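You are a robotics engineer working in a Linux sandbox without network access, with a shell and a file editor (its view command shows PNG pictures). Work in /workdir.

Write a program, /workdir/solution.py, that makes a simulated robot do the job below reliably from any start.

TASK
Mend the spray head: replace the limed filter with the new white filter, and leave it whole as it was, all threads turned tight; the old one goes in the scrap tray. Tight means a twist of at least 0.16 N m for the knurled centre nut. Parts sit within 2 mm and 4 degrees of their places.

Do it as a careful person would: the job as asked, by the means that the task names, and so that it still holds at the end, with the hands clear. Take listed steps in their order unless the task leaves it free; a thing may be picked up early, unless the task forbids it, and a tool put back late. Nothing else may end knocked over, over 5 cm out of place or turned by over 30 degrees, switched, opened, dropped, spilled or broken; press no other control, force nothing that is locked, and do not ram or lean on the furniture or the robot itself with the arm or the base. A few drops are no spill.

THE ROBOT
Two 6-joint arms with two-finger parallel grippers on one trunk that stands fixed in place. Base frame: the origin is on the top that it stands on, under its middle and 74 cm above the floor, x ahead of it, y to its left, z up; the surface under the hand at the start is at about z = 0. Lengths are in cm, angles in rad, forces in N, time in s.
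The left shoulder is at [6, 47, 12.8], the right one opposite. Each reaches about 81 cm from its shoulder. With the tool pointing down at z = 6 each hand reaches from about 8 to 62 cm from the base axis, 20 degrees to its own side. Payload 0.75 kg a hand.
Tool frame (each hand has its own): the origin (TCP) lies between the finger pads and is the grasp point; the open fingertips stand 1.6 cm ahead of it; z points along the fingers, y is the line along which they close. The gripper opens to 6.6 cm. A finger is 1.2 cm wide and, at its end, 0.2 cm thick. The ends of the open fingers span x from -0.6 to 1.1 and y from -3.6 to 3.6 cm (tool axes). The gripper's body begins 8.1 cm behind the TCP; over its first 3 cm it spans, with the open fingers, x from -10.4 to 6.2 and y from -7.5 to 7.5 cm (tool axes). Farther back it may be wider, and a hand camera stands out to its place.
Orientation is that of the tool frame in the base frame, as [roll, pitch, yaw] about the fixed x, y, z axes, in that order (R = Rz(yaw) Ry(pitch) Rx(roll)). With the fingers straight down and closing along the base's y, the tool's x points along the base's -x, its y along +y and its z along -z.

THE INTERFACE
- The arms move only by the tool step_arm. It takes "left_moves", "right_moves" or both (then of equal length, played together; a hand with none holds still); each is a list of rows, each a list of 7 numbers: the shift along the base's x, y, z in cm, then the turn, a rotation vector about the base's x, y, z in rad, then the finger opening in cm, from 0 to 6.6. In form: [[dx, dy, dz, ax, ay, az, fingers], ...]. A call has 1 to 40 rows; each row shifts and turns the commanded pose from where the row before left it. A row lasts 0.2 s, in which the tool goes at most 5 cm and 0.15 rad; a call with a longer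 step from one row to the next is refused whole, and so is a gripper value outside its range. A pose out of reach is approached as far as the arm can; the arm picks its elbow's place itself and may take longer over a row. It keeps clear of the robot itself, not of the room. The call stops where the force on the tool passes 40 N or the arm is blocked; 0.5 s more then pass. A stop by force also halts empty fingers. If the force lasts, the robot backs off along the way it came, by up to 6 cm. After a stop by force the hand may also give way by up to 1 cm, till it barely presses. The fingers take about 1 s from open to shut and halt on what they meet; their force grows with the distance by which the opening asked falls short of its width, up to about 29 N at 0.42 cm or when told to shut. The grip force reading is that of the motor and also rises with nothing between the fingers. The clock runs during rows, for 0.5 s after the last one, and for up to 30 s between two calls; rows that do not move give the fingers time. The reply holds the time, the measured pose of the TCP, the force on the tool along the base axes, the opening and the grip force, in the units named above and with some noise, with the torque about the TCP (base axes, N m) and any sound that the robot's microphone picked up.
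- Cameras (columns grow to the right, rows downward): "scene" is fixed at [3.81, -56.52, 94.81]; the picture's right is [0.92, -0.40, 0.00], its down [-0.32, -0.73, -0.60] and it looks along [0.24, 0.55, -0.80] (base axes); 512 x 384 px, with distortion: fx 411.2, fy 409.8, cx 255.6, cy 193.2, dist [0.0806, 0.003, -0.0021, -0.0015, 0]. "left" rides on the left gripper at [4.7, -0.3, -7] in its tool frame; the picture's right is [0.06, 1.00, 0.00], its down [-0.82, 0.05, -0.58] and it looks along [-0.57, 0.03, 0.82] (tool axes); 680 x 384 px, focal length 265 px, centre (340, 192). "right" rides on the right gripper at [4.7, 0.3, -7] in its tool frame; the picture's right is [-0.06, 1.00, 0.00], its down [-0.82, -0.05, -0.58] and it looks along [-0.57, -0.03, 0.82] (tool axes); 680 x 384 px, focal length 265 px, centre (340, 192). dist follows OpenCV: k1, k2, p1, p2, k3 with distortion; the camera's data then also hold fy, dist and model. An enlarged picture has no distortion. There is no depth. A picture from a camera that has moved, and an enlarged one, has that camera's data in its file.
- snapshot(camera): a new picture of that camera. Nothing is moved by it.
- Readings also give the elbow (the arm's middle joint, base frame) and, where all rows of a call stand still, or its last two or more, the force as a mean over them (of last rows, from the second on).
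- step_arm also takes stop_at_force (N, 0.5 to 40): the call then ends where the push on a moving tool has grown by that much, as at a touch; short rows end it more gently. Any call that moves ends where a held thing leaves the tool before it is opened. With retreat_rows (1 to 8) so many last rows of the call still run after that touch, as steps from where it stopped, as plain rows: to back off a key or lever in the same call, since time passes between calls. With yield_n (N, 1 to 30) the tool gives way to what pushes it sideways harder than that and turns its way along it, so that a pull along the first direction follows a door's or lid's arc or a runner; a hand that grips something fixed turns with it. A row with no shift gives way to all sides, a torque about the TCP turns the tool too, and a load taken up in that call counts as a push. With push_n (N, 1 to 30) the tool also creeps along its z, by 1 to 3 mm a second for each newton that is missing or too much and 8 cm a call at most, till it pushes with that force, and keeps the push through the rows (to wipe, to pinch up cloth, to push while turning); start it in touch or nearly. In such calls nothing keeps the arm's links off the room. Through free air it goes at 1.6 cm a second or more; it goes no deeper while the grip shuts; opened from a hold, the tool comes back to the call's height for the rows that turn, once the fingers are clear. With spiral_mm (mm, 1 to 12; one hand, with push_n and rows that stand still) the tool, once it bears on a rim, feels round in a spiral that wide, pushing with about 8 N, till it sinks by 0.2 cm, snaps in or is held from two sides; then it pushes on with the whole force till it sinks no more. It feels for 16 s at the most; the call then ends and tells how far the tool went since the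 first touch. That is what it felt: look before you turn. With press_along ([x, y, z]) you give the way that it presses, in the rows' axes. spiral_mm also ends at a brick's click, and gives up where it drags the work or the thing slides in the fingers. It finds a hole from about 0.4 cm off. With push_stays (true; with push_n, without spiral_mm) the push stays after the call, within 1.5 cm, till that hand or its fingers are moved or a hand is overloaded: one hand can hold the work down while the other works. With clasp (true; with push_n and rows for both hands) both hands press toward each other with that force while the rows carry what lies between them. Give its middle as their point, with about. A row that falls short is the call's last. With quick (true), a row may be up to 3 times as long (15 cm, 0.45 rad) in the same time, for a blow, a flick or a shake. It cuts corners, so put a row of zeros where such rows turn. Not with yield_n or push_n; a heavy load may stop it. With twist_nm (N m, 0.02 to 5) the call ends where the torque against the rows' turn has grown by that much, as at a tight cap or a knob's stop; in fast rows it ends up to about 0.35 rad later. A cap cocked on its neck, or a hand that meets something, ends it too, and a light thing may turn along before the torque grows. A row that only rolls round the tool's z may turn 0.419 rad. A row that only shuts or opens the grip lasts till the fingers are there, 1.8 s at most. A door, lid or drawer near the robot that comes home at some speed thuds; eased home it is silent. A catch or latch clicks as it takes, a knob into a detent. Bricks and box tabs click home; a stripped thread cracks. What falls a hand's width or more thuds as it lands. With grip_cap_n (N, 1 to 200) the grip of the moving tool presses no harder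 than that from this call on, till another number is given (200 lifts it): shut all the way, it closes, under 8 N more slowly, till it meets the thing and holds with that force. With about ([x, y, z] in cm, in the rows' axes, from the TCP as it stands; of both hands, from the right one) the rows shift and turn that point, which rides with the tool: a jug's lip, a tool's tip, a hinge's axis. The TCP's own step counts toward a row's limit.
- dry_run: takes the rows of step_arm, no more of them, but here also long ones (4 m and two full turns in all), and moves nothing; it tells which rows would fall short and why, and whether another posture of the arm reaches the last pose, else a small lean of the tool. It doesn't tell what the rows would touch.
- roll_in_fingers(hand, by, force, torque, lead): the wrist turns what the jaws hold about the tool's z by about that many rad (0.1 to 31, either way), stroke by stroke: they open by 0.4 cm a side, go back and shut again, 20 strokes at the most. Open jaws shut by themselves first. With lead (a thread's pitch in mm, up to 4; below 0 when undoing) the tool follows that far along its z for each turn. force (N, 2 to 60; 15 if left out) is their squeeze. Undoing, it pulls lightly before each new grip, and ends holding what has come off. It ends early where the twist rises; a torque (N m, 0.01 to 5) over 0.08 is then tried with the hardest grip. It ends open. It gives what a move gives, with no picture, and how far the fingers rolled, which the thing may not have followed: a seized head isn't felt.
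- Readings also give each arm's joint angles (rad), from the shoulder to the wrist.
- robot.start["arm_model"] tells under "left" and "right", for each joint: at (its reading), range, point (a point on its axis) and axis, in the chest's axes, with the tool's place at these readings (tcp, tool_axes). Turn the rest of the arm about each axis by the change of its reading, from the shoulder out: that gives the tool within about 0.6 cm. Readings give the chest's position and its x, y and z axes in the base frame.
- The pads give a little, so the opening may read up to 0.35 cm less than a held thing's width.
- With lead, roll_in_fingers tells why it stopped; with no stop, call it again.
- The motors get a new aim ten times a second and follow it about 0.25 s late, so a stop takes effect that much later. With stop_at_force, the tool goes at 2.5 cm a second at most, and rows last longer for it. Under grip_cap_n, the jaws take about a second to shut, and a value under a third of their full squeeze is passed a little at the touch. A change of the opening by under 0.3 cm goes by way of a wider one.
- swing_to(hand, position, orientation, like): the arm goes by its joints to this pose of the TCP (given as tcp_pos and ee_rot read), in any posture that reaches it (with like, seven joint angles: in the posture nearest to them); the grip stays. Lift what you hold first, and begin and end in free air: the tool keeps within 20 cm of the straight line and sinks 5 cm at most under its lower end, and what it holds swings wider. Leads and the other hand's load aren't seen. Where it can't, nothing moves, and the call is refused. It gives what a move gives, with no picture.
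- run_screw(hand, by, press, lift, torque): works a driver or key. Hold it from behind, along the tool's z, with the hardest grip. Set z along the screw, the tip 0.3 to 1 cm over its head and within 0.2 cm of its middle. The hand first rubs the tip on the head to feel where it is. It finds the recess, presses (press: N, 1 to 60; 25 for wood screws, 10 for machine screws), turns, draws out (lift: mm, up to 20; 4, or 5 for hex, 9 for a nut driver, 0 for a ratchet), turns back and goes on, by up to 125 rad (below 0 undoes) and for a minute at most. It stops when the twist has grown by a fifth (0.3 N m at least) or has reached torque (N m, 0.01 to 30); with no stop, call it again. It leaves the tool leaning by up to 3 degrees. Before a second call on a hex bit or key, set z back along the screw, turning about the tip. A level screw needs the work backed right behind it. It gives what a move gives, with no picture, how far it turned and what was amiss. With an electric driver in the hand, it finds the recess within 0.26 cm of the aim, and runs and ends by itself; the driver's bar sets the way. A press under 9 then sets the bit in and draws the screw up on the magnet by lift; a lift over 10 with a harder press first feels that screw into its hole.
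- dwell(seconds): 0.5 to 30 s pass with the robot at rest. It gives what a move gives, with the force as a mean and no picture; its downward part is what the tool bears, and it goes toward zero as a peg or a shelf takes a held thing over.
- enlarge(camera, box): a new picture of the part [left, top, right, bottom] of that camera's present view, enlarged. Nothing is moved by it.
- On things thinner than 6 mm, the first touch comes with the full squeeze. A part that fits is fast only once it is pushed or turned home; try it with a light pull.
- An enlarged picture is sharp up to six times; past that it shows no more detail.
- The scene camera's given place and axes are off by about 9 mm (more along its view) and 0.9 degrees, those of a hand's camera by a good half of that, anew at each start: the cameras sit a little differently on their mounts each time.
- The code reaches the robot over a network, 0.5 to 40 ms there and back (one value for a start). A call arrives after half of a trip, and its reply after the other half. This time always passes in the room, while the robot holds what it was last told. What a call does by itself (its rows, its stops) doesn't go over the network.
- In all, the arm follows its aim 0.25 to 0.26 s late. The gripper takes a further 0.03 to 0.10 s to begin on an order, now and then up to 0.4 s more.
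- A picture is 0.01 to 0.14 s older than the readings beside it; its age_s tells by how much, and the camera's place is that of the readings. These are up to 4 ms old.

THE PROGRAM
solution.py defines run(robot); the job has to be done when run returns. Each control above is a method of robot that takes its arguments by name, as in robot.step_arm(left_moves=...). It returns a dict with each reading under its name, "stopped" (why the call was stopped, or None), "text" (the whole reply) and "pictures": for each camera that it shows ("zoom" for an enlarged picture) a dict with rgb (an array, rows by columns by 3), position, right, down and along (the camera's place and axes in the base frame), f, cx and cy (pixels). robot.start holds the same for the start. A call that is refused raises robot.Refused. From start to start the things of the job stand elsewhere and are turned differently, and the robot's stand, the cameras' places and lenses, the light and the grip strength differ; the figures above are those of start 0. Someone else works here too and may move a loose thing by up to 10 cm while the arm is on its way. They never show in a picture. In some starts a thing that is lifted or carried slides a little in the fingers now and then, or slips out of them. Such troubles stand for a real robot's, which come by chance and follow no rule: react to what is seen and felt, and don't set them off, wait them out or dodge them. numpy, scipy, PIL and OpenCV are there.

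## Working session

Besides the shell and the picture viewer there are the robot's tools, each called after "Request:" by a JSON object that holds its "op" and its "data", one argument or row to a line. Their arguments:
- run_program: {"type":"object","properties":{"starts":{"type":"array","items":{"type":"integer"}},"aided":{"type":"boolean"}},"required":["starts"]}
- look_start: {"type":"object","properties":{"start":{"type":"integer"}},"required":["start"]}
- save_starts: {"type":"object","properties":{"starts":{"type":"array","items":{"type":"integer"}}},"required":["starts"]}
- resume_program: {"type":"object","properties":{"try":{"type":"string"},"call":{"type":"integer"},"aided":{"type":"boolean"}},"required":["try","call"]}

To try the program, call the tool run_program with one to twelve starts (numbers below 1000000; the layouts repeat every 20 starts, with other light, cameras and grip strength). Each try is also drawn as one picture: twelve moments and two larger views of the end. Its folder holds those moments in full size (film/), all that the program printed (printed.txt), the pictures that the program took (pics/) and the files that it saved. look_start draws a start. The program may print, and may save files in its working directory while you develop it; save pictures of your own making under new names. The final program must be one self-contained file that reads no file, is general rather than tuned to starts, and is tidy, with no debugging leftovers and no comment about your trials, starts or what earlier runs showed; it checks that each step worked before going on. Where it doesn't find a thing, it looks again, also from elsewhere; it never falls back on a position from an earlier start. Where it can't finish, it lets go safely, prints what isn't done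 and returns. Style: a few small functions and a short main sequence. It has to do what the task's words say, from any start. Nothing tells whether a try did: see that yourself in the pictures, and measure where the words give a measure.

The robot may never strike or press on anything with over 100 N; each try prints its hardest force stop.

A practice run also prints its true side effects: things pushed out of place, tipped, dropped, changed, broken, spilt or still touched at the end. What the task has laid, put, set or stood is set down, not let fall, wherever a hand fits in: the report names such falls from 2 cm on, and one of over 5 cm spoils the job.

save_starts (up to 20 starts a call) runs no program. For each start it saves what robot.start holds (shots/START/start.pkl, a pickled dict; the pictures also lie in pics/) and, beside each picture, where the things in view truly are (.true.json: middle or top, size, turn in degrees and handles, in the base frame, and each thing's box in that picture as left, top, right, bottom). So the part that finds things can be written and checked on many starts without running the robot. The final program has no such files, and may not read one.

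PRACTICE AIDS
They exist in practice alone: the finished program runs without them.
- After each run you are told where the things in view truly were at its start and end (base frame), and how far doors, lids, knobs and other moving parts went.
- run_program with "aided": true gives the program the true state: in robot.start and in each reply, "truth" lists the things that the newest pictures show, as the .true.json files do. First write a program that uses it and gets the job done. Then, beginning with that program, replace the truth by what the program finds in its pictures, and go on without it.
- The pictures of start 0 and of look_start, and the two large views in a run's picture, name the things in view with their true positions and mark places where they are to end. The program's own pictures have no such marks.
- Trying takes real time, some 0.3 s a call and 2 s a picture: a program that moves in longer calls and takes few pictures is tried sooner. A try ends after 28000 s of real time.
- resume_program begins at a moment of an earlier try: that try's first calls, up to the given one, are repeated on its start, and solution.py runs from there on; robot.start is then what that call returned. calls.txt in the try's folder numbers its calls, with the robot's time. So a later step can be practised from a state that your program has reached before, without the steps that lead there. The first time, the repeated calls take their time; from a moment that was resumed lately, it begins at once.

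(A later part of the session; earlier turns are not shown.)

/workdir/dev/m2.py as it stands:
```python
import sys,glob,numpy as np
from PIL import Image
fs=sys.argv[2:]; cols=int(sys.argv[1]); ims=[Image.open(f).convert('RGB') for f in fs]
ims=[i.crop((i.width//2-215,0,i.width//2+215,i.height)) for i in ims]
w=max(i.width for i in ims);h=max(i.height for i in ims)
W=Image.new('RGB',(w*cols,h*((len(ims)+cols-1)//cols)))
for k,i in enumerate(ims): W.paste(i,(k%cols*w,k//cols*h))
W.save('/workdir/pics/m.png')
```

```bash
cd /workdir && awk '$1>=450 && $1<=472' runs/028_start60/log.txt | cut -c1-200; echo ...; awk '$1>=668 && $1<=703' runs/028_start60/log.txt | cut -c1-200; echo;  awk '$1>=585 && $1<=622' runs/028_start74/log.txt | grep -vE "0.4  err" | cut -c1-200; python3 dev/m2.py 5 $(ls runs/028_start74/*lying*.jpg | sed -n '1,5p;11,15p') $(ls runs/028_start60/*lying_shell*.jpg) 
```

```text
 451.0 #345   move left [32.46 49.91  4.06] 2.5  err [-0.3  -0.05  0.24] rot [ 0.1 -0.2 -0. ] Fz 2.4 gap 3.17
 451.9 #346     move left [32.46 49.91  3.75] 0.4  err [-0.12 -0.04 -0.24] rot [-0.2  0.3  0.4] Fz 1.9 gap 3.17
 453.1 #347     move left [32.46 49.91  2.96] 0.4  err [-0.07 -0.03 -0.08] rot [-0.2 -0.1  0. ] Fz 1.8 gap 3.17
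 454.0 #348     move left [32.46 49.91  2.33] 0.4  err [0.05 0.03 0.18] rot [ 0.2 -0.1  0.1] Fz 10.9 gap 3.17
 454.0 #348   lower left [32.46 49.91  0.96] -> True tcp [32.52 49.94  2.51] tilt [0.1 0.2] Fz 10.9 Tz 0.0 gap 3.17 q6 -0.11
 455.8 #349   open left 4.26 -> None tcp [32.55 49.95  2.51] tilt [0.1 0.4] Fz 0.4 Tz 0.03 gap 4.25 q6 -0.10
 457.3 #350   move left [32.55 49.95  4.51] 0.7  err [-0.07 -0.04 -0.29] rot [-0.   0.5 -0.2] Fz -4.2 gap 4.25
 459.0 #351   move left [32.55 49.95 18.5 ] 2.5  err [ 0.14 -0.17 -0.38] rot [ 0.1  0.3 -0.1] Fz -3.1 gap 4.25
 460.6 #352 move left [32.  50.  18.5]  err [0.01 0.03 0.14] rot [ 0.  -0.4  0.7] Fz 0.3 gap 4.25
 460.6 #353 TRUTH white filter [31.2, 49.8, 16.9] -> [32.0, 49.9, 1.3] tilt 0 yaw -171.0
 460.6 #353 face v069_new_filter [31.97 49.99  2.42] share 0.96 lean [ 0.  -0.7] off guess [-0.08 -0.04 -0.08] err [-0.03  0.09 -0.13] tilt 0 cpu 0.4
 462.6 #354 move left [32.62 49.47 12.02]  err [ 0.14 -0.18  0.08] rot [-0.7 -0.4  0.2] Fz -1.4 gap 4.62
 463.7 #355 move left [32.62 49.47  5.02] 2.5  err [-0.1   0.03  0.21] rot [-0.  -0.  -0.1] Fz 2.6 gap 4.62
 463.7 #356 TRUTH white filter [32.0, 49.9, 1.3] -> [31.4, 56.2, 1.3] tilt 0 yaw -171.0
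 463.7 #356 face v070_new_filter None share None lean None off guess None err None tilt 0 cpu 0.1
 463.7 #356 seen tilted None [31.97 49.99  2.42]
 464.7 #357   move left [32.62 49.47  4.68] 0.4  err [ 0.03  0.02 -0.15] rot [ 0.1  0.1 -0.3] Fz 2.5 gap 4.62
 465.6 #358   move left [32.62 49.47  3.98] 0.4  err [ 0.02 -0.03  0.02] rot [ 0.1  0.2 -0.1] Fz 2.4 gap 4.62
 466.6 #359   move left [32.62 49.47  3.44] 0.4  err [-0.02  0.02  0.06] rot [-0.1 -0.1  0.3] Fz 2.0 gap 4.62
 467.5 #360   move left [32.62 49.47  2.95] 0.4  err [-0.03  0.06 -0.11] rot [-0.1 -0.   0. ] Fz 2.9 gap 4.62
 468.4 #361   move left [32.62 49.47  2.29] 0.4  err [0.02 0.01 0.08] rot [-0.2  0.1 -0.1] Fz 3.0 gap 4.62
 469.1 #362   move left [32.62 49.47  2.02] 0.4  err [-0.01 -0.02 -0.06] rot [ 0.2 -0.1  0. ] Fz 1.7 gap 4.62
 469.1 #362 lower left [32.62 49.47  2.02] -> False tcp [32.61 49.45  1.97] tilt [-24.3  20. ] Fz 1.7 Tz 0.05 gap 4.62 q6 -0.40
 471.8 #364   open left 4.26 -> None tcp [32.52 49.46  1.88] tilt [-24.3  20. ] Fz 1.1 Tz 0.03 gap 4.23 q6 -0.40
 471.8 #364   ! grip the fingers did not close on the new filter
 471.8 #364 PRINT trouble the fingers did not close on the new filter
 471.8 #364 > let_go
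...
 669.6 #522   open left 6.36 -> None tcp [30.43 37.99  2.11] tilt [ 0.4 -0.1] Fz -0.1 Tz -0.01 gap 6.37 q6 0.35
 671.1 #523   move left [30.43 37.99  4.11] 0.7  err [ 0.06 -0.18 -0.24] rot [ 0.1  0.6 -0.2] Fz -5.0 gap 6.37
 672.9 #524   move left [30.43 37.99 18.5 ] 2.5  err [ 0.11 -0.06 -0.18] rot [-0.1  0.3  0. ] Fz -2.9 gap 6.37
 674.0 #525 move left [30.  38.  18.5]  err [ 0.14 -0.04  0.14] rot [ 0.1 -0.2  0.2] Fz 0.2 gap 6.37
 674.0 #526 TRUTH spray rose [29.8, 37.9, 17.1] -> [30.1, 37.9, 0.7] tilt 0 yaw -89.0
 674.0 #526 face v100_rose [30.06 38.03  1.44] share 1.0 lean [ 0.7 -0.1] off guess [-0.07  0.02  0.04] err [-0.04  0.13  0.04] tilt 0 cpu 0.4
 676.0 #527 move left [30.84 37.74 11.72]  err [ 0.09 -0.07  0.11] rot [-0.4 -0.7 -0.2] Fz -0.5 gap 6.37
 677.1 #528 move left [30.84 37.74  4.72] 2.5  err [0.02 0.05 0.14] rot [-0.4 -0.4  0. ] Fz 2.0 gap 6.37
 677.1 #529 face v101_rose [30.19 38.02  1.18] share 1.0 lean [ 1.4 -0.1] off guess [ 0.12 -0.01 -0.26] err [ 0.09  0.12 -0.22] tilt 0 cpu 0.3
 677.1 #529 seen tilted (array([30.19, 38.02,  1.18]), array([[ 1.  ,  0.  ,  0.02],
 678.3 #530   move left [30.84 37.74  4.31] 0.4  err [-0.03  0.08 -0.13] rot [0.2 0.2 0.2] Fz 3.2 gap 6.37
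 679.2 #531   move left [30.84 37.74  3.63] 0.4  err [-0.13  0.02 -0.04] rot [-0.1  0.1 -0.2] Fz 2.6 gap 6.37
 680.1 #532   move left [30.84 37.74  3.04] 0.4  err [-0.06  0.   -0.12] rot [-0.1  0.2 -0.2] Fz 3.4 gap 6.37
 681.1 #533   move left [30.84 37.74  2.37] 0.4  err [ 0.04 -0.04 -0.01] rot [ 0.1 -0.1  0.2] Fz 2.0 gap 6.37
 682.0 #534   move left [30.84 37.74  1.81] 0.4  err [-0.02 -0.05  0.11] rot [ 0.1 -0.  -0. ] Fz 2.8 gap 6.37
 682.7 #535   move left [30.84 37.74  1.72] 0.4  err [ 0.01  0.02 -0.02] rot [-0.2 -0.2 -0.1] Fz 2.8 gap 6.37
 682.7 #535 lower left [30.84 37.74  1.72] -> False tcp [30.85 37.76  1.7 ] tilt [-29.2  10.9] Fz 2.8 Tz -0.01 gap 6.37 q6 -0.01
 684.2 #536 grip left rose -> None tcp [30.83 37.77  1.66] tilt [-29.2  10.9] Fz 5.5 Tz 0.01 gap 5.31 q6 -0.01
 685.7 #537 move left [30.84 37.74  5.72] 1  err [-0.09  0.11 -0.38] rot [0.2 0.8 0.1] Fz -4.2 gap 5.31
 688.5 #538 move left [29.44 38.26  5.87]  err [-0.08  0.03  0.4 ] rot [-0.3  0.   0.2] Fz -1.5 gap 5.31
 689.3 #539 move left [29.44 38.26  4.87] 2.5  err [-0.21  0.15  0.45] rot [ 0.3 -0.2 -0.2] Fz 4.9 gap 5.31
 690.0 #540 move left [29.44 38.26  4.87] 2.5  err [ 0.01  0.18 -0.06] rot [ 0.2 -0.1  0.5] Fz 3.6 gap 5.31
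 691.1 #541   move left [29.44 38.26  4.25] 0.4  err [-0.33  0.25 -0.34] rot [0.6 1.1 0.2] Fz 5.2 gap 5.31
 692.1 #542   move left [29.44 38.26  3.36] 0.4  err [0.05 0.04 0.23] rot [ 0.  -0.2  0.1] Fz 4.5 gap 5.31
 693.2 #543   move left [29.44 38.26  3.04] 0.4  err [ 0.31 -0.17  0.36] rot [-0.3 -1.2  0.1] Fz 10.8 gap 5.29
 693.2 #543 lower left [29.44 38.26  0.92] -> True tcp [29.75 38.09  3.4 ] tilt [ 41.8 -15.6] Fz 10.8 Tz 0.04 gap 5.29 q6 -0.02
 693.2 #544 TRUTH spray rose [30.1, 37.9, 0.7] -> [30.8, 37.8, 2.7] tilt 79 yaw -105.0
 695.9 #545 open left 6.36 -> None tcp [29.75 38.07  3.4 ] tilt [ 41.7 -15.9] Fz 0.5 Tz 0.03 gap 6.4 q6 0.00
 697.7 #546 move left [29.75 38.07  7.4 ] 1  err [ 0.11 -0.24 -0.  ] rot [-0.2 -0.  -0.2] Fz -5.0 gap 6.4
 699.6 #547 move left [30.06 38.03 18.5 ]  err [ 0.6  -0.39 -0.52] rot [-1.  -0.  -0.1] Fz -1.2 gap 6.4
 700.7 #548 move left [30.06 38.03 25.  ]  err [ 0.55 -0.52 -0.56] rot [ 0.1  0.5 -0.6] Fz -2.5 gap 6.4
 700.7 #549 TRUTH spray rose [30.8, 37.8, 2.7] -> [33.1, 36.9, 0.7] tilt 0 yaw -96.0
 701.7 #550 move left [30.06 38.03 18.5 ]  err [0.14 0.01 0.25] rot [-0.3 -0.5 -0. ] Fz 2.3 gap 6.4
 703.0 #552 move left [30.06 38.03 18.5 ]  err [ 0.12  0.   -0.29] rot [ 0.2  0.4 -0.2] Fz 2.0 gap 6.4

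 585.3 #470   move left [46.34 48.09  9.49] 2.5  err [0.06 0.29 0.2 ] rot [ 0.  -0.3 -0.3] Fz 2.3 gap 5.27
 586.4 #471   move left [46.34 48.09  4.09] 2.5  err [0.06 0.12 0.04] rot [-0.  -0.1 -0.2] Fz 2.3 gap 5.27
 590.1 #475   lower left [46.34 48.09  0.99] -> True tcp [46.4  48.13  2.48] tilt [0.4 0. ] Fz 17.6 Tz -0.03 gap 5.3 q6 -0.04
 592.3 #476   open left 6.3 -> None tcp [46.41 48.1   2.5 ] tilt [0.4 0. ] Fz 0.7 Tz -0.05 gap 6.27 q6 -0.04
 594.2 #477   move left [46.41 48.1   4.5 ] 0.7  err [-0.16  0.14 -0.28] rot [-0.   0.5  0.1] Fz -4.0 gap 6.27
 596.0 #478   move left [46.41 48.1  18.5 ] 2.5  err [ 0.1   0.11 -0.25] rot [-0.1  0.3  0.3] Fz -2.5 gap 6.27
 596.7 #479 move left [46.  48.  18.5]  err [0.15 0.02 0.28] rot [ 0.2 -0.5 -0.2] Fz 1.4 gap 6.27
 596.7 #480 face v090_shell [46.07 48.14  2.99] share 0.88 lean [-0.8  0.1] off guess [ 0.01  0.1  -0.01] err [15.07 17.04 -0.01] tilt 0 cpu 0.3
 598.6 #481 move left [46.9  48.16 12.27]  err [-0.28  0.13 -0.09] rot [ 0.3 -0.3  0.3] Fz -1.3 gap 6.57
 599.7 #482 move left [46.9  48.16  5.27] 2.5  err [0.12 0.07 0.02] rot [0.2 0.1 0.2] Fz 1.5 gap 6.57
 599.7 #483 face v091_shell [46.18 48.15  2.7 ] share 1.0 lean [0.3 0.1] off guess [ 0.1   0.01 -0.29] err [15.18 17.05 -0.3 ] tilt 0 cpu 0.4
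 599.7 #483 seen tilted (array([46.18, 48.15,  2.7 ]), array([[ 1., -0.,  0.],
 605.1 #488 lower left [46.9  48.16  2.27] -> False tcp [46.86 48.16  2.21] tilt [-31.4  -1. ] Fz 1.6 Tz -0.05 gap 6.57 q6 -0.01
 606.5 #489 grip left shell -> None tcp [46.86 48.16  2.16] tilt [-31.5  -1. ] Fz 4.2 Tz 0.03 gap 5.27 q6 -0.01
 608.2 #490 move left [46.9  48.16  6.27] 1  err [-0.26  0.   -0.48] rot [0.  1.  0.1] Fz -2.9 gap 5.27
 611.1 #491 move left [45.4  48.13  6.42]  err [ 0.03 -0.01  0.58] rot [-0.3 -0.1 -0.1] Fz -1.6 gap 5.27
 611.8 #492 move left [45.4  48.13  5.42] 2.5  err [-0.06  0.16  0.21] rot [ 0.3 -0.1 -0. ] Fz 2.2 gap 5.27
 615.5 #496 lower left [45.4  48.13  0.92] -> True tcp [45.45 48.17  3.62] tilt [44.   0.9] Fz 7.3 Tz 0.06 gap 5.27 q6 0.02
 616.9 #498 open left 6.3 -> None tcp [45.4  48.16  3.54] tilt [43.9  0.8] Fz 0.2 Tz -0.01 gap 6.29 q6 0.02
 618.6 #499 move left [45.4  48.16  7.54] 1  err [-0.12 -0.15  0.03] rot [-0.3  0.3  0.3] Fz -4.7 gap 6.29
 619.5 #500 move left [46.07 48.14 18.5 ]  err [ -0.68  -0.19 -10.36] rot [  0.9 -46.7   0.3] Fz -5.0 gap 6.29
 620.8 #501 move left [46.07 48.14 25.  ]  err [ -0.4   -0.58 -10.49] rot [ -1.3 -46.5   0.4] Fz -4.3 gap 6.29
```

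View /workdir/pics/m.png

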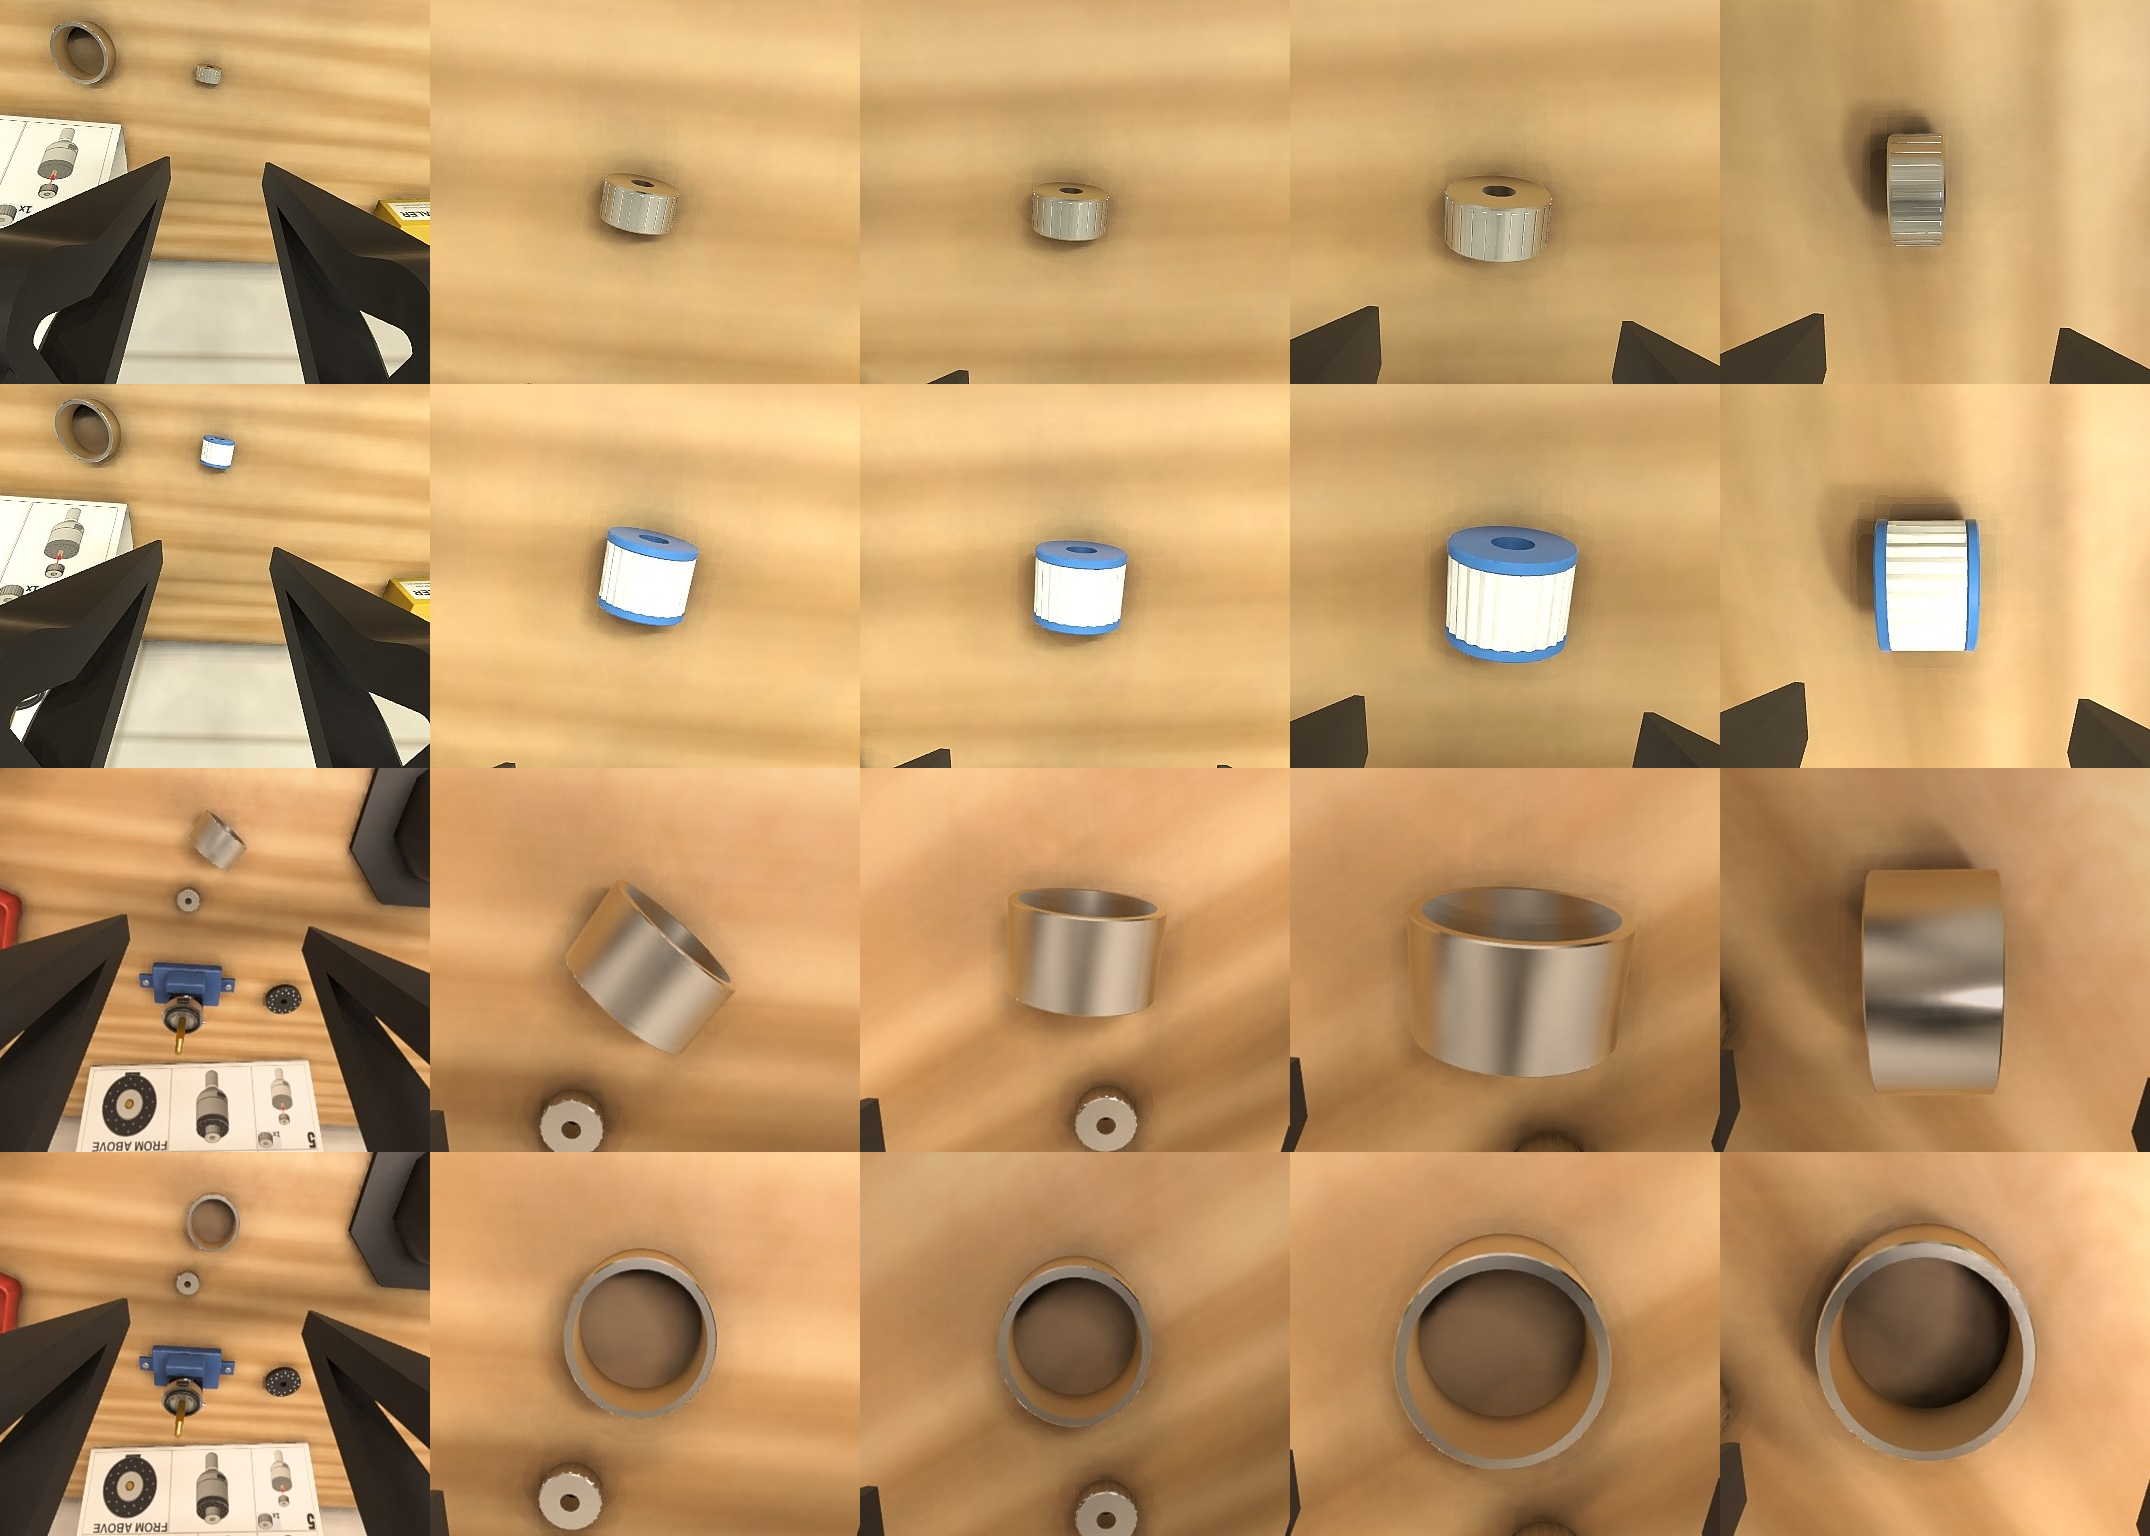

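```bash
cd /workdir && awk '$1>=434 && $1<=480' runs/027_start72/log.txt | cut -c1-180;  echo ...; awk '$1>=578 && $1<=612' runs/027_start72/log.txt | cut -c1-180
```

```text
 434.5 #359     move left [19.61  8.55 15.38] 2.5  err [0.04 0.   0.12] rot [-0.1 -0.4  0.1] Fz -2.2 gap 2.6
 436.2 #360       move left [19.61  8.55 14.96] 0.4  err [ 0.05 -0.17  0.2 ] rot [-0.4 -0.  -0.3] Fz 2.6 gap 2.6
 437.2 #361       move left [19.61  8.55 14.61] 0.4  err [-0.02  0.02 -0.1 ] rot [-0.   0.1  0. ] Fz 2.5 gap 2.6
 438.1 #362       move left [19.61  8.55 13.97] 0.4  err [ 0.04  0.   -0.  ] rot [0.1 0.2 0.1] Fz 2.8 gap 2.6
 438.1 #362     lower left [19.61  8.55 13.97] -> False tcp [19.65  8.55 13.97] tilt [-0.2  0.1] Fz 2.8 Tz 0.03 gap 2.6 q6 2.83
 438.1 #363       TRUTH knurled centre nut [20.5, 9.3, 17.5] -> [20.8, 9.0, 12.9] tilt 179 yaw -53.0
 438.1 #363       face v064_nut [-0.06  0.02  0.68] share 0.93 lean [1.5 0.5] off guess [-0.33  0.02 -0.07] err [-20.86  -8.98 -12.92] tilt 179 cpu 0.5
 438.1 #363     upright left 1.620701167050085 nut tilt [0. 0.] foot in tool [0.16 0.08 1.78] bias [ 0.05  0.22 -0.3 ] foot [19.58  8.39 12.19] Fz 2.8
 442.0 #364   spin left 7 -> (5.664873976573206, False) tcp [19.62  8.53 13.65] tilt [-0.3  0.5] Fz 1.2 Tz 0.0 gap 2.6 q6 -2.83
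 442.9 #365   open left 3.8 -> None tcp [19.73  8.59 13.6 ] tilt [-0.2  0.5] Fz 1.7 Tz 0.05 gap 3.79 q6 -2.84
 446.2 #366   spin left -7 -> (-5.6824277395466565, False) tcp [19.73  8.75 13.32] tilt [-0.3  1. ] Fz -0.3 Tz 0.04 gap 3.79 q6 2.84
 447.0 #367   move left [19.54  8.39 14.38] 2.5  err [ 0.17  0.09 -0.31] rot [0.5 0.1 0.5] Fz -4.6 gap 3.79
 447.7 #368   move left [19.54  8.39 14.38] 2.5  err [-0.03  0.03  0.1 ] rot [ 0.1  0.  -0. ] Fz -3.0 gap 3.79
 450.4 #370     open left 3.62 -> None tcp [19.42  8.32 14.74] tilt [ 0.2 -0.3] Fz -0.9 Tz -0.01 gap 3.6 q6 2.85
 450.4 #370     ! grip the fingers did not close on the nut
 450.4 #370   ! do_up the fingers did not close on the nut
 450.4 #370 PRINT Trouble: the fingers did not close on the nut.
 450.4 #370 > let_go
 451.3 #371   open left 4.12 -> None tcp [19.46  8.31 14.76] tilt [ 0.4 -0.3] Fz -1.8 Tz 0.01 gap 4.09 q6 2.85
 452.6 #372   move left [19.46  8.31 16.76] 0.7  err [-0.07  0.1  -0.12] rot [ 0.1  0.2 -0.3] Fz -3.1 gap 4.09
 453.4 #373   move left [19.46  8.31 18.5 ] 2.5  err [ 0.02  0.15 -0.15] rot [0.4 0.1 0.4] Fz -2.6 gap 4.09
 454.9 #375   open right 7.1 -> None tcp [ 28.1  -47.45  27.14] tilt [ 0.5 -0.1] Fz 0.3 Tz 0.03 gap 6.56 q6 -0.04
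 455.6 #376 > locate nut
 458.6 #377   move left [19.54  8.39 18.5 ]  err [0.27 0.05 0.8 ] rot [0.1 0.2 2.7] Fz -3.3 gap 6.58
 459.3 #378   move left [19.54  8.39 18.5 ]  err [ 0.28 -0.19  0.71] rot [-0.4 -0.   0.3] Fz 2.8 gap 6.58
 459.3 #379   face v065_nut [19.44  8.41 13.57] share 0.74 lean [ 0.2 -1.4] off guess [-0.09  0.01 -0.83] err [-1.26 -0.59  0.37] tilt 180 cpu 0.7
 459.3 #379 > do_up nut
 460.7 #380   move left [19.54  8.39 18.5 ]  err [-0.02 -0.12 -0.21] rot [-0.1  0.  -0.2] Fz 2.2 gap 6.58
 461.7 #381   move left [19.54  8.39 15.57] 2.5  err [ 0.05 -0.34  0.4 ] rot [-0.5 -0.2  0.9] Fz 2.3 gap 4.19
 462.4 #382   move left [19.54  8.39 15.57] 2.5  err [ 0.19  0.01 -0.02] rot [0.1 0.2 1. ] Fz 1.5 gap 4.19
 463.1 #383   move left [19.54  8.39 15.57] 2.5  err [ 0.18  0.04 -0.17] rot [0.1 0.2 0.2] Fz 1.3 gap 4.19
 463.9 #384   move left [19.54  8.39 15.57] 2.5  err [-0.03  0.03 -0.2 ] rot [0.3 0.1 0.1] Fz 0.1 gap 4.19
 465.6 #385     move left [19.54  8.39 14.83] 0.4  err [ 0.04  0.09 -0.27] rot [ 0.4 -0.1  0.1] Fz 2.1 gap 4.19
 466.4 #386     move left [19.54  8.39 14.27] 0.4  err [-0.03 -0.13  0.15] rot [-0.   0.   0.1] Fz 2.6 gap 4.19
 467.5 #387     move left [19.54  8.39 14.27] 0.4  err [-0.19  0.01 -0.17] rot [ 0.   0.3 -0.2] Fz -0.4 gap 4.19
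 467.5 #387   lower left [19.54  8.39 14.27] -> False tcp [19.35  8.4  14.11] tilt [-0.3  0. ] Fz -0.4 Tz 0.02 gap 4.19 q6 1.22
 468.8 #388   spin left -7 -> (-1.6276827295021148, False) tcp [19.31  8.41 13.94] tilt [-0.3  0.1] Fz 1.1 Tz 0.0 gap 4.19 q6 2.84
 469.6 #389   move left [19.54  8.39 14.12] 2.5  err [ 0.02  0.06 -0.01] rot [0.  0.1 0.7] Fz -4.1 gap 4.19
 470.5 #390   grip left nut -> None tcp [19.62  8.44 14.15] tilt [ 0.1 -0. ] Fz -0.1 Tz 0.04 gap 2.54 q6 2.85
 473.8 #391   spin left 7 -> (5.688617689624136, False) tcp [19.63  8.4  14.29] tilt [ 0.1 -0.2] Fz 0.6 Tz 0.01 gap 2.54 q6 -2.84
 474.8 #392   open left 3.8 -> None tcp [19.64  8.39 14.31] tilt [ 0.1 -0.2] Fz -1.8 Tz 0.01 gap 3.82 q6 -2.85
 478.1 #393   spin left -7 -> (-5.686912921485243, False) tcp [19.67  8.34 14.39] tilt [ 0.2 -0.4] Fz -1.3 Tz 0.01 gap 3.82 q6 2.84
 478.8 #394   move left [19.54  8.39 14.01] 2.5  err [ 0.16 -0.08  0.02] rot [-0.2 -0.1  0.7] Fz 2.9 gap 3.82
 479.6 #395   move left [19.54  8.39 14.01] 2.5  err [-0.04  0.11 -0.26] rot [ 0.3  0.1 -0. ] Fz 1.1 gap 3.82
...
 578.3 #458   move left [19.54  8.39 13.8 ] 2.5  err [ 0.03 -0.13 -0.05] rot [-0.   0.   0.1] Fz -1.6 gap 3.88
 579.0 #459   move left [19.54  8.39 13.8 ] 2.5  err [ 0.01 -0.09 -0.09] rot [-0.  -0.  -0.3] Fz 1.5 gap 3.88
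 580.0 #460   grip left nut -> None tcp [19.57  8.35 13.82] tilt [ 0.1 -0.1] Fz 1.8 Tz 0.01 gap 2.61 q6 2.84
 583.3 #461   spin left 7 -> (5.679513867988469, False) tcp [19.65  8.38 13.86] tilt [ 0.5 -0.1] Fz 0.2 Tz -0.05 gap 2.61 q6 -2.84
 583.3 #461   ! do_up the nut does not get tight
 583.3 #461 PRINT Trouble: the nut does not get tight.
 583.3 #461 > let_go
 584.6 #462     move left [19.65  8.38 14.56] 0.3  err [-0.03 -0.07 -0.05] rot [-0.   0.2 -0.5] Fz -3.9 gap 2.61
 584.6 #462   comes_off left -> True tcp [19.62  8.31 14.51] tilt [ 0.3 -0.1] Fz -3.9 Tz -0.02 gap 2.61 q6 -2.85
 585.8 #463   move left [19.62  8.31 16.51] 0.7  err [-0.03  0.08 -0.22] rot [0.1 0.1 0.2] Fz -5.0 gap 2.61
 586.5 #464   move left [19.62  8.31 18.5 ] 2.5  err [-0.12  0.15 -0.16] rot [ 0.3 -0.1  0. ] Fz -4.0 gap 2.61
 587.3 #465   free_spot nut [19. 22.  0.]
 587.3 #465   > set_down left [19. 22.  0.]
 587.3 #465     best_yaw left nut [19.   22.    1.95] 3.62 (0.0, 3.0789734111425178)
 594.8 #466     move left [19.  22.  18.5]  err [0.14 0.02 0.14] rot [-0.2 -0.2 -0. ] Fz 2.2 gap 2.61
 594.8 #467       TRUTH knurled centre nut [20.7, 9.0, 12.5] -> [20.2, 22.6, 17.0] tilt 179 yaw -123.0
 594.8 #467       face v066_nut [-0.22 -0.    0.81] share 0.97 lean [-1.3  1. ] off guess [-0.49 -0.    0.06] err [-20.42 -22.6  -16.89] tilt 179 cpu 0.7
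 594.8 #467     upright left 0.0 nut tilt [0. 0.] foot in tool [-0.17 -0.23  1.91] bias [ 0.05  0.22 -0.3 ] foot [19.31 21.8  16.73] Fz 2.2
 597.0 #468     move left [18.83 22.23  8.91] 2.5  err [-0.09  0.04  0.47] rot [-0.4 -0.1  0.4] Fz 2.7 gap 2.61
 598.2 #469     move left [18.83 22.23  3.51] 2.5  err [ 0.05 -0.13  0.35] rot [-0.3 -0.1 -0.1] Fz 2.5 gap 2.61
 599.1 #470       move left [18.83 22.23  3.32] 0.4  err [-0.02  0.01 -0.27] rot [ 0.4  0.3 -0.1] Fz 1.8 gap 2.61
 600.2 #471       move left [18.83 22.23  2.5 ] 0.4  err [ 0.04 -0.1  -0.08] rot [-0.2  0.   0.3] Fz 2.0 gap 2.61
 601.2 #472       move left [18.83 22.23  1.87] 0.4  err [ 0.04 -0.08  0.23] rot [-0.3 -0.5 -0. ] Fz 8.8 gap 2.61
 601.2 #472     lower left [18.83 22.23  0.41] -> True tcp [18.87 22.14  2.1 ] tilt [ 0.5 -0.3] Fz 8.8 Tz 0.02 gap 2.61 q6 1.09
 602.1 #473     open left 3.62 -> None tcp [18.77 22.3   1.92] tilt [ 0.4 -0.1] Fz 3.7 Tz -0.05 gap 3.59 q6 1.09
 603.7 #474     move left [18.77 22.3   3.92] 0.7  err [ 0.04  0.02 -0.15] rot [ 0.2  0.2 -0.4] Fz -3.8 gap 3.59
 605.4 #475     move left [18.77 22.3  18.5 ] 2.5  err [ 0.06  0.22 -0.18] rot [0.4 0.  0.4] Fz -3.3 gap 3.59
 606.1 #476   open right 7.1 -> None tcp [ 28.07 -47.47  26.82] tilt [-0.2 -0.1] Fz -0.3 Tz -0.02 gap 6.56 q6 -0.04
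 606.9 #477 > locate nut
 607.6 #478   move left [19.04 21.92 18.5 ]  err [0.12 0.11 0.19] rot [-0.2 -0.3  0.4] Fz -1.9 gap 6.56
 607.6 #479   face v067_nut [19.08 22.27  1.4 ] share 0.68 lean [-0.4 -0.1] off guess [-2.92 22.27  0.  ] err [ -1.12  -0.33 -16.3 ] tilt 179 cpu 1.5
 609.8 #480   move left [19.08 22.27 18.5 ]  err [-0.04 -0.05 -0.03] rot [-0.   0.2 -0.1] Fz 0.9 gap 6.56
 609.8 #481   face v068_nut [18.91 22.24  2.09] share 0.86 lean [0.9 0.7] off guess [-0.17 -0.03  0.69] err [ -1.29  -0.36 -15.61] tilt 179 cpu 0.6
 609.8 #481 > do_up nut
 609.8 #481   > pick left nut
 609.8 #481       best_yaw left nut [18.91 22.24  2.64] 4.220000000000001 (0.0, 3.2413137927873263)
 609.8 #481     plan_grip left nut (0.0, 4.220000000000001, 1.95)
 611.2 #482     move left [18.91 22.24 18.5 ]  err [ 0.07  0.06 -0.1 ] rot [-0.   0.2 -0.2] Fz 1.6 gap 6.56
 611.2 #483     face v069_nut [18.91 22.24  2.16] share 0.88 lean [1.7 0.8] off guess [-0.   -0.    0.07] err [ -1.29  -0.36 -15.54] tilt 179 cpu 0.6
 611.2 #483       best_yaw left nut [18.91 22.24  2.71] 4.220000000000001 (0.0, 3.2496187937673797)
 611.2 #483     plan_grip left nut (0.0, 4.220000000000001, 1.95)
```

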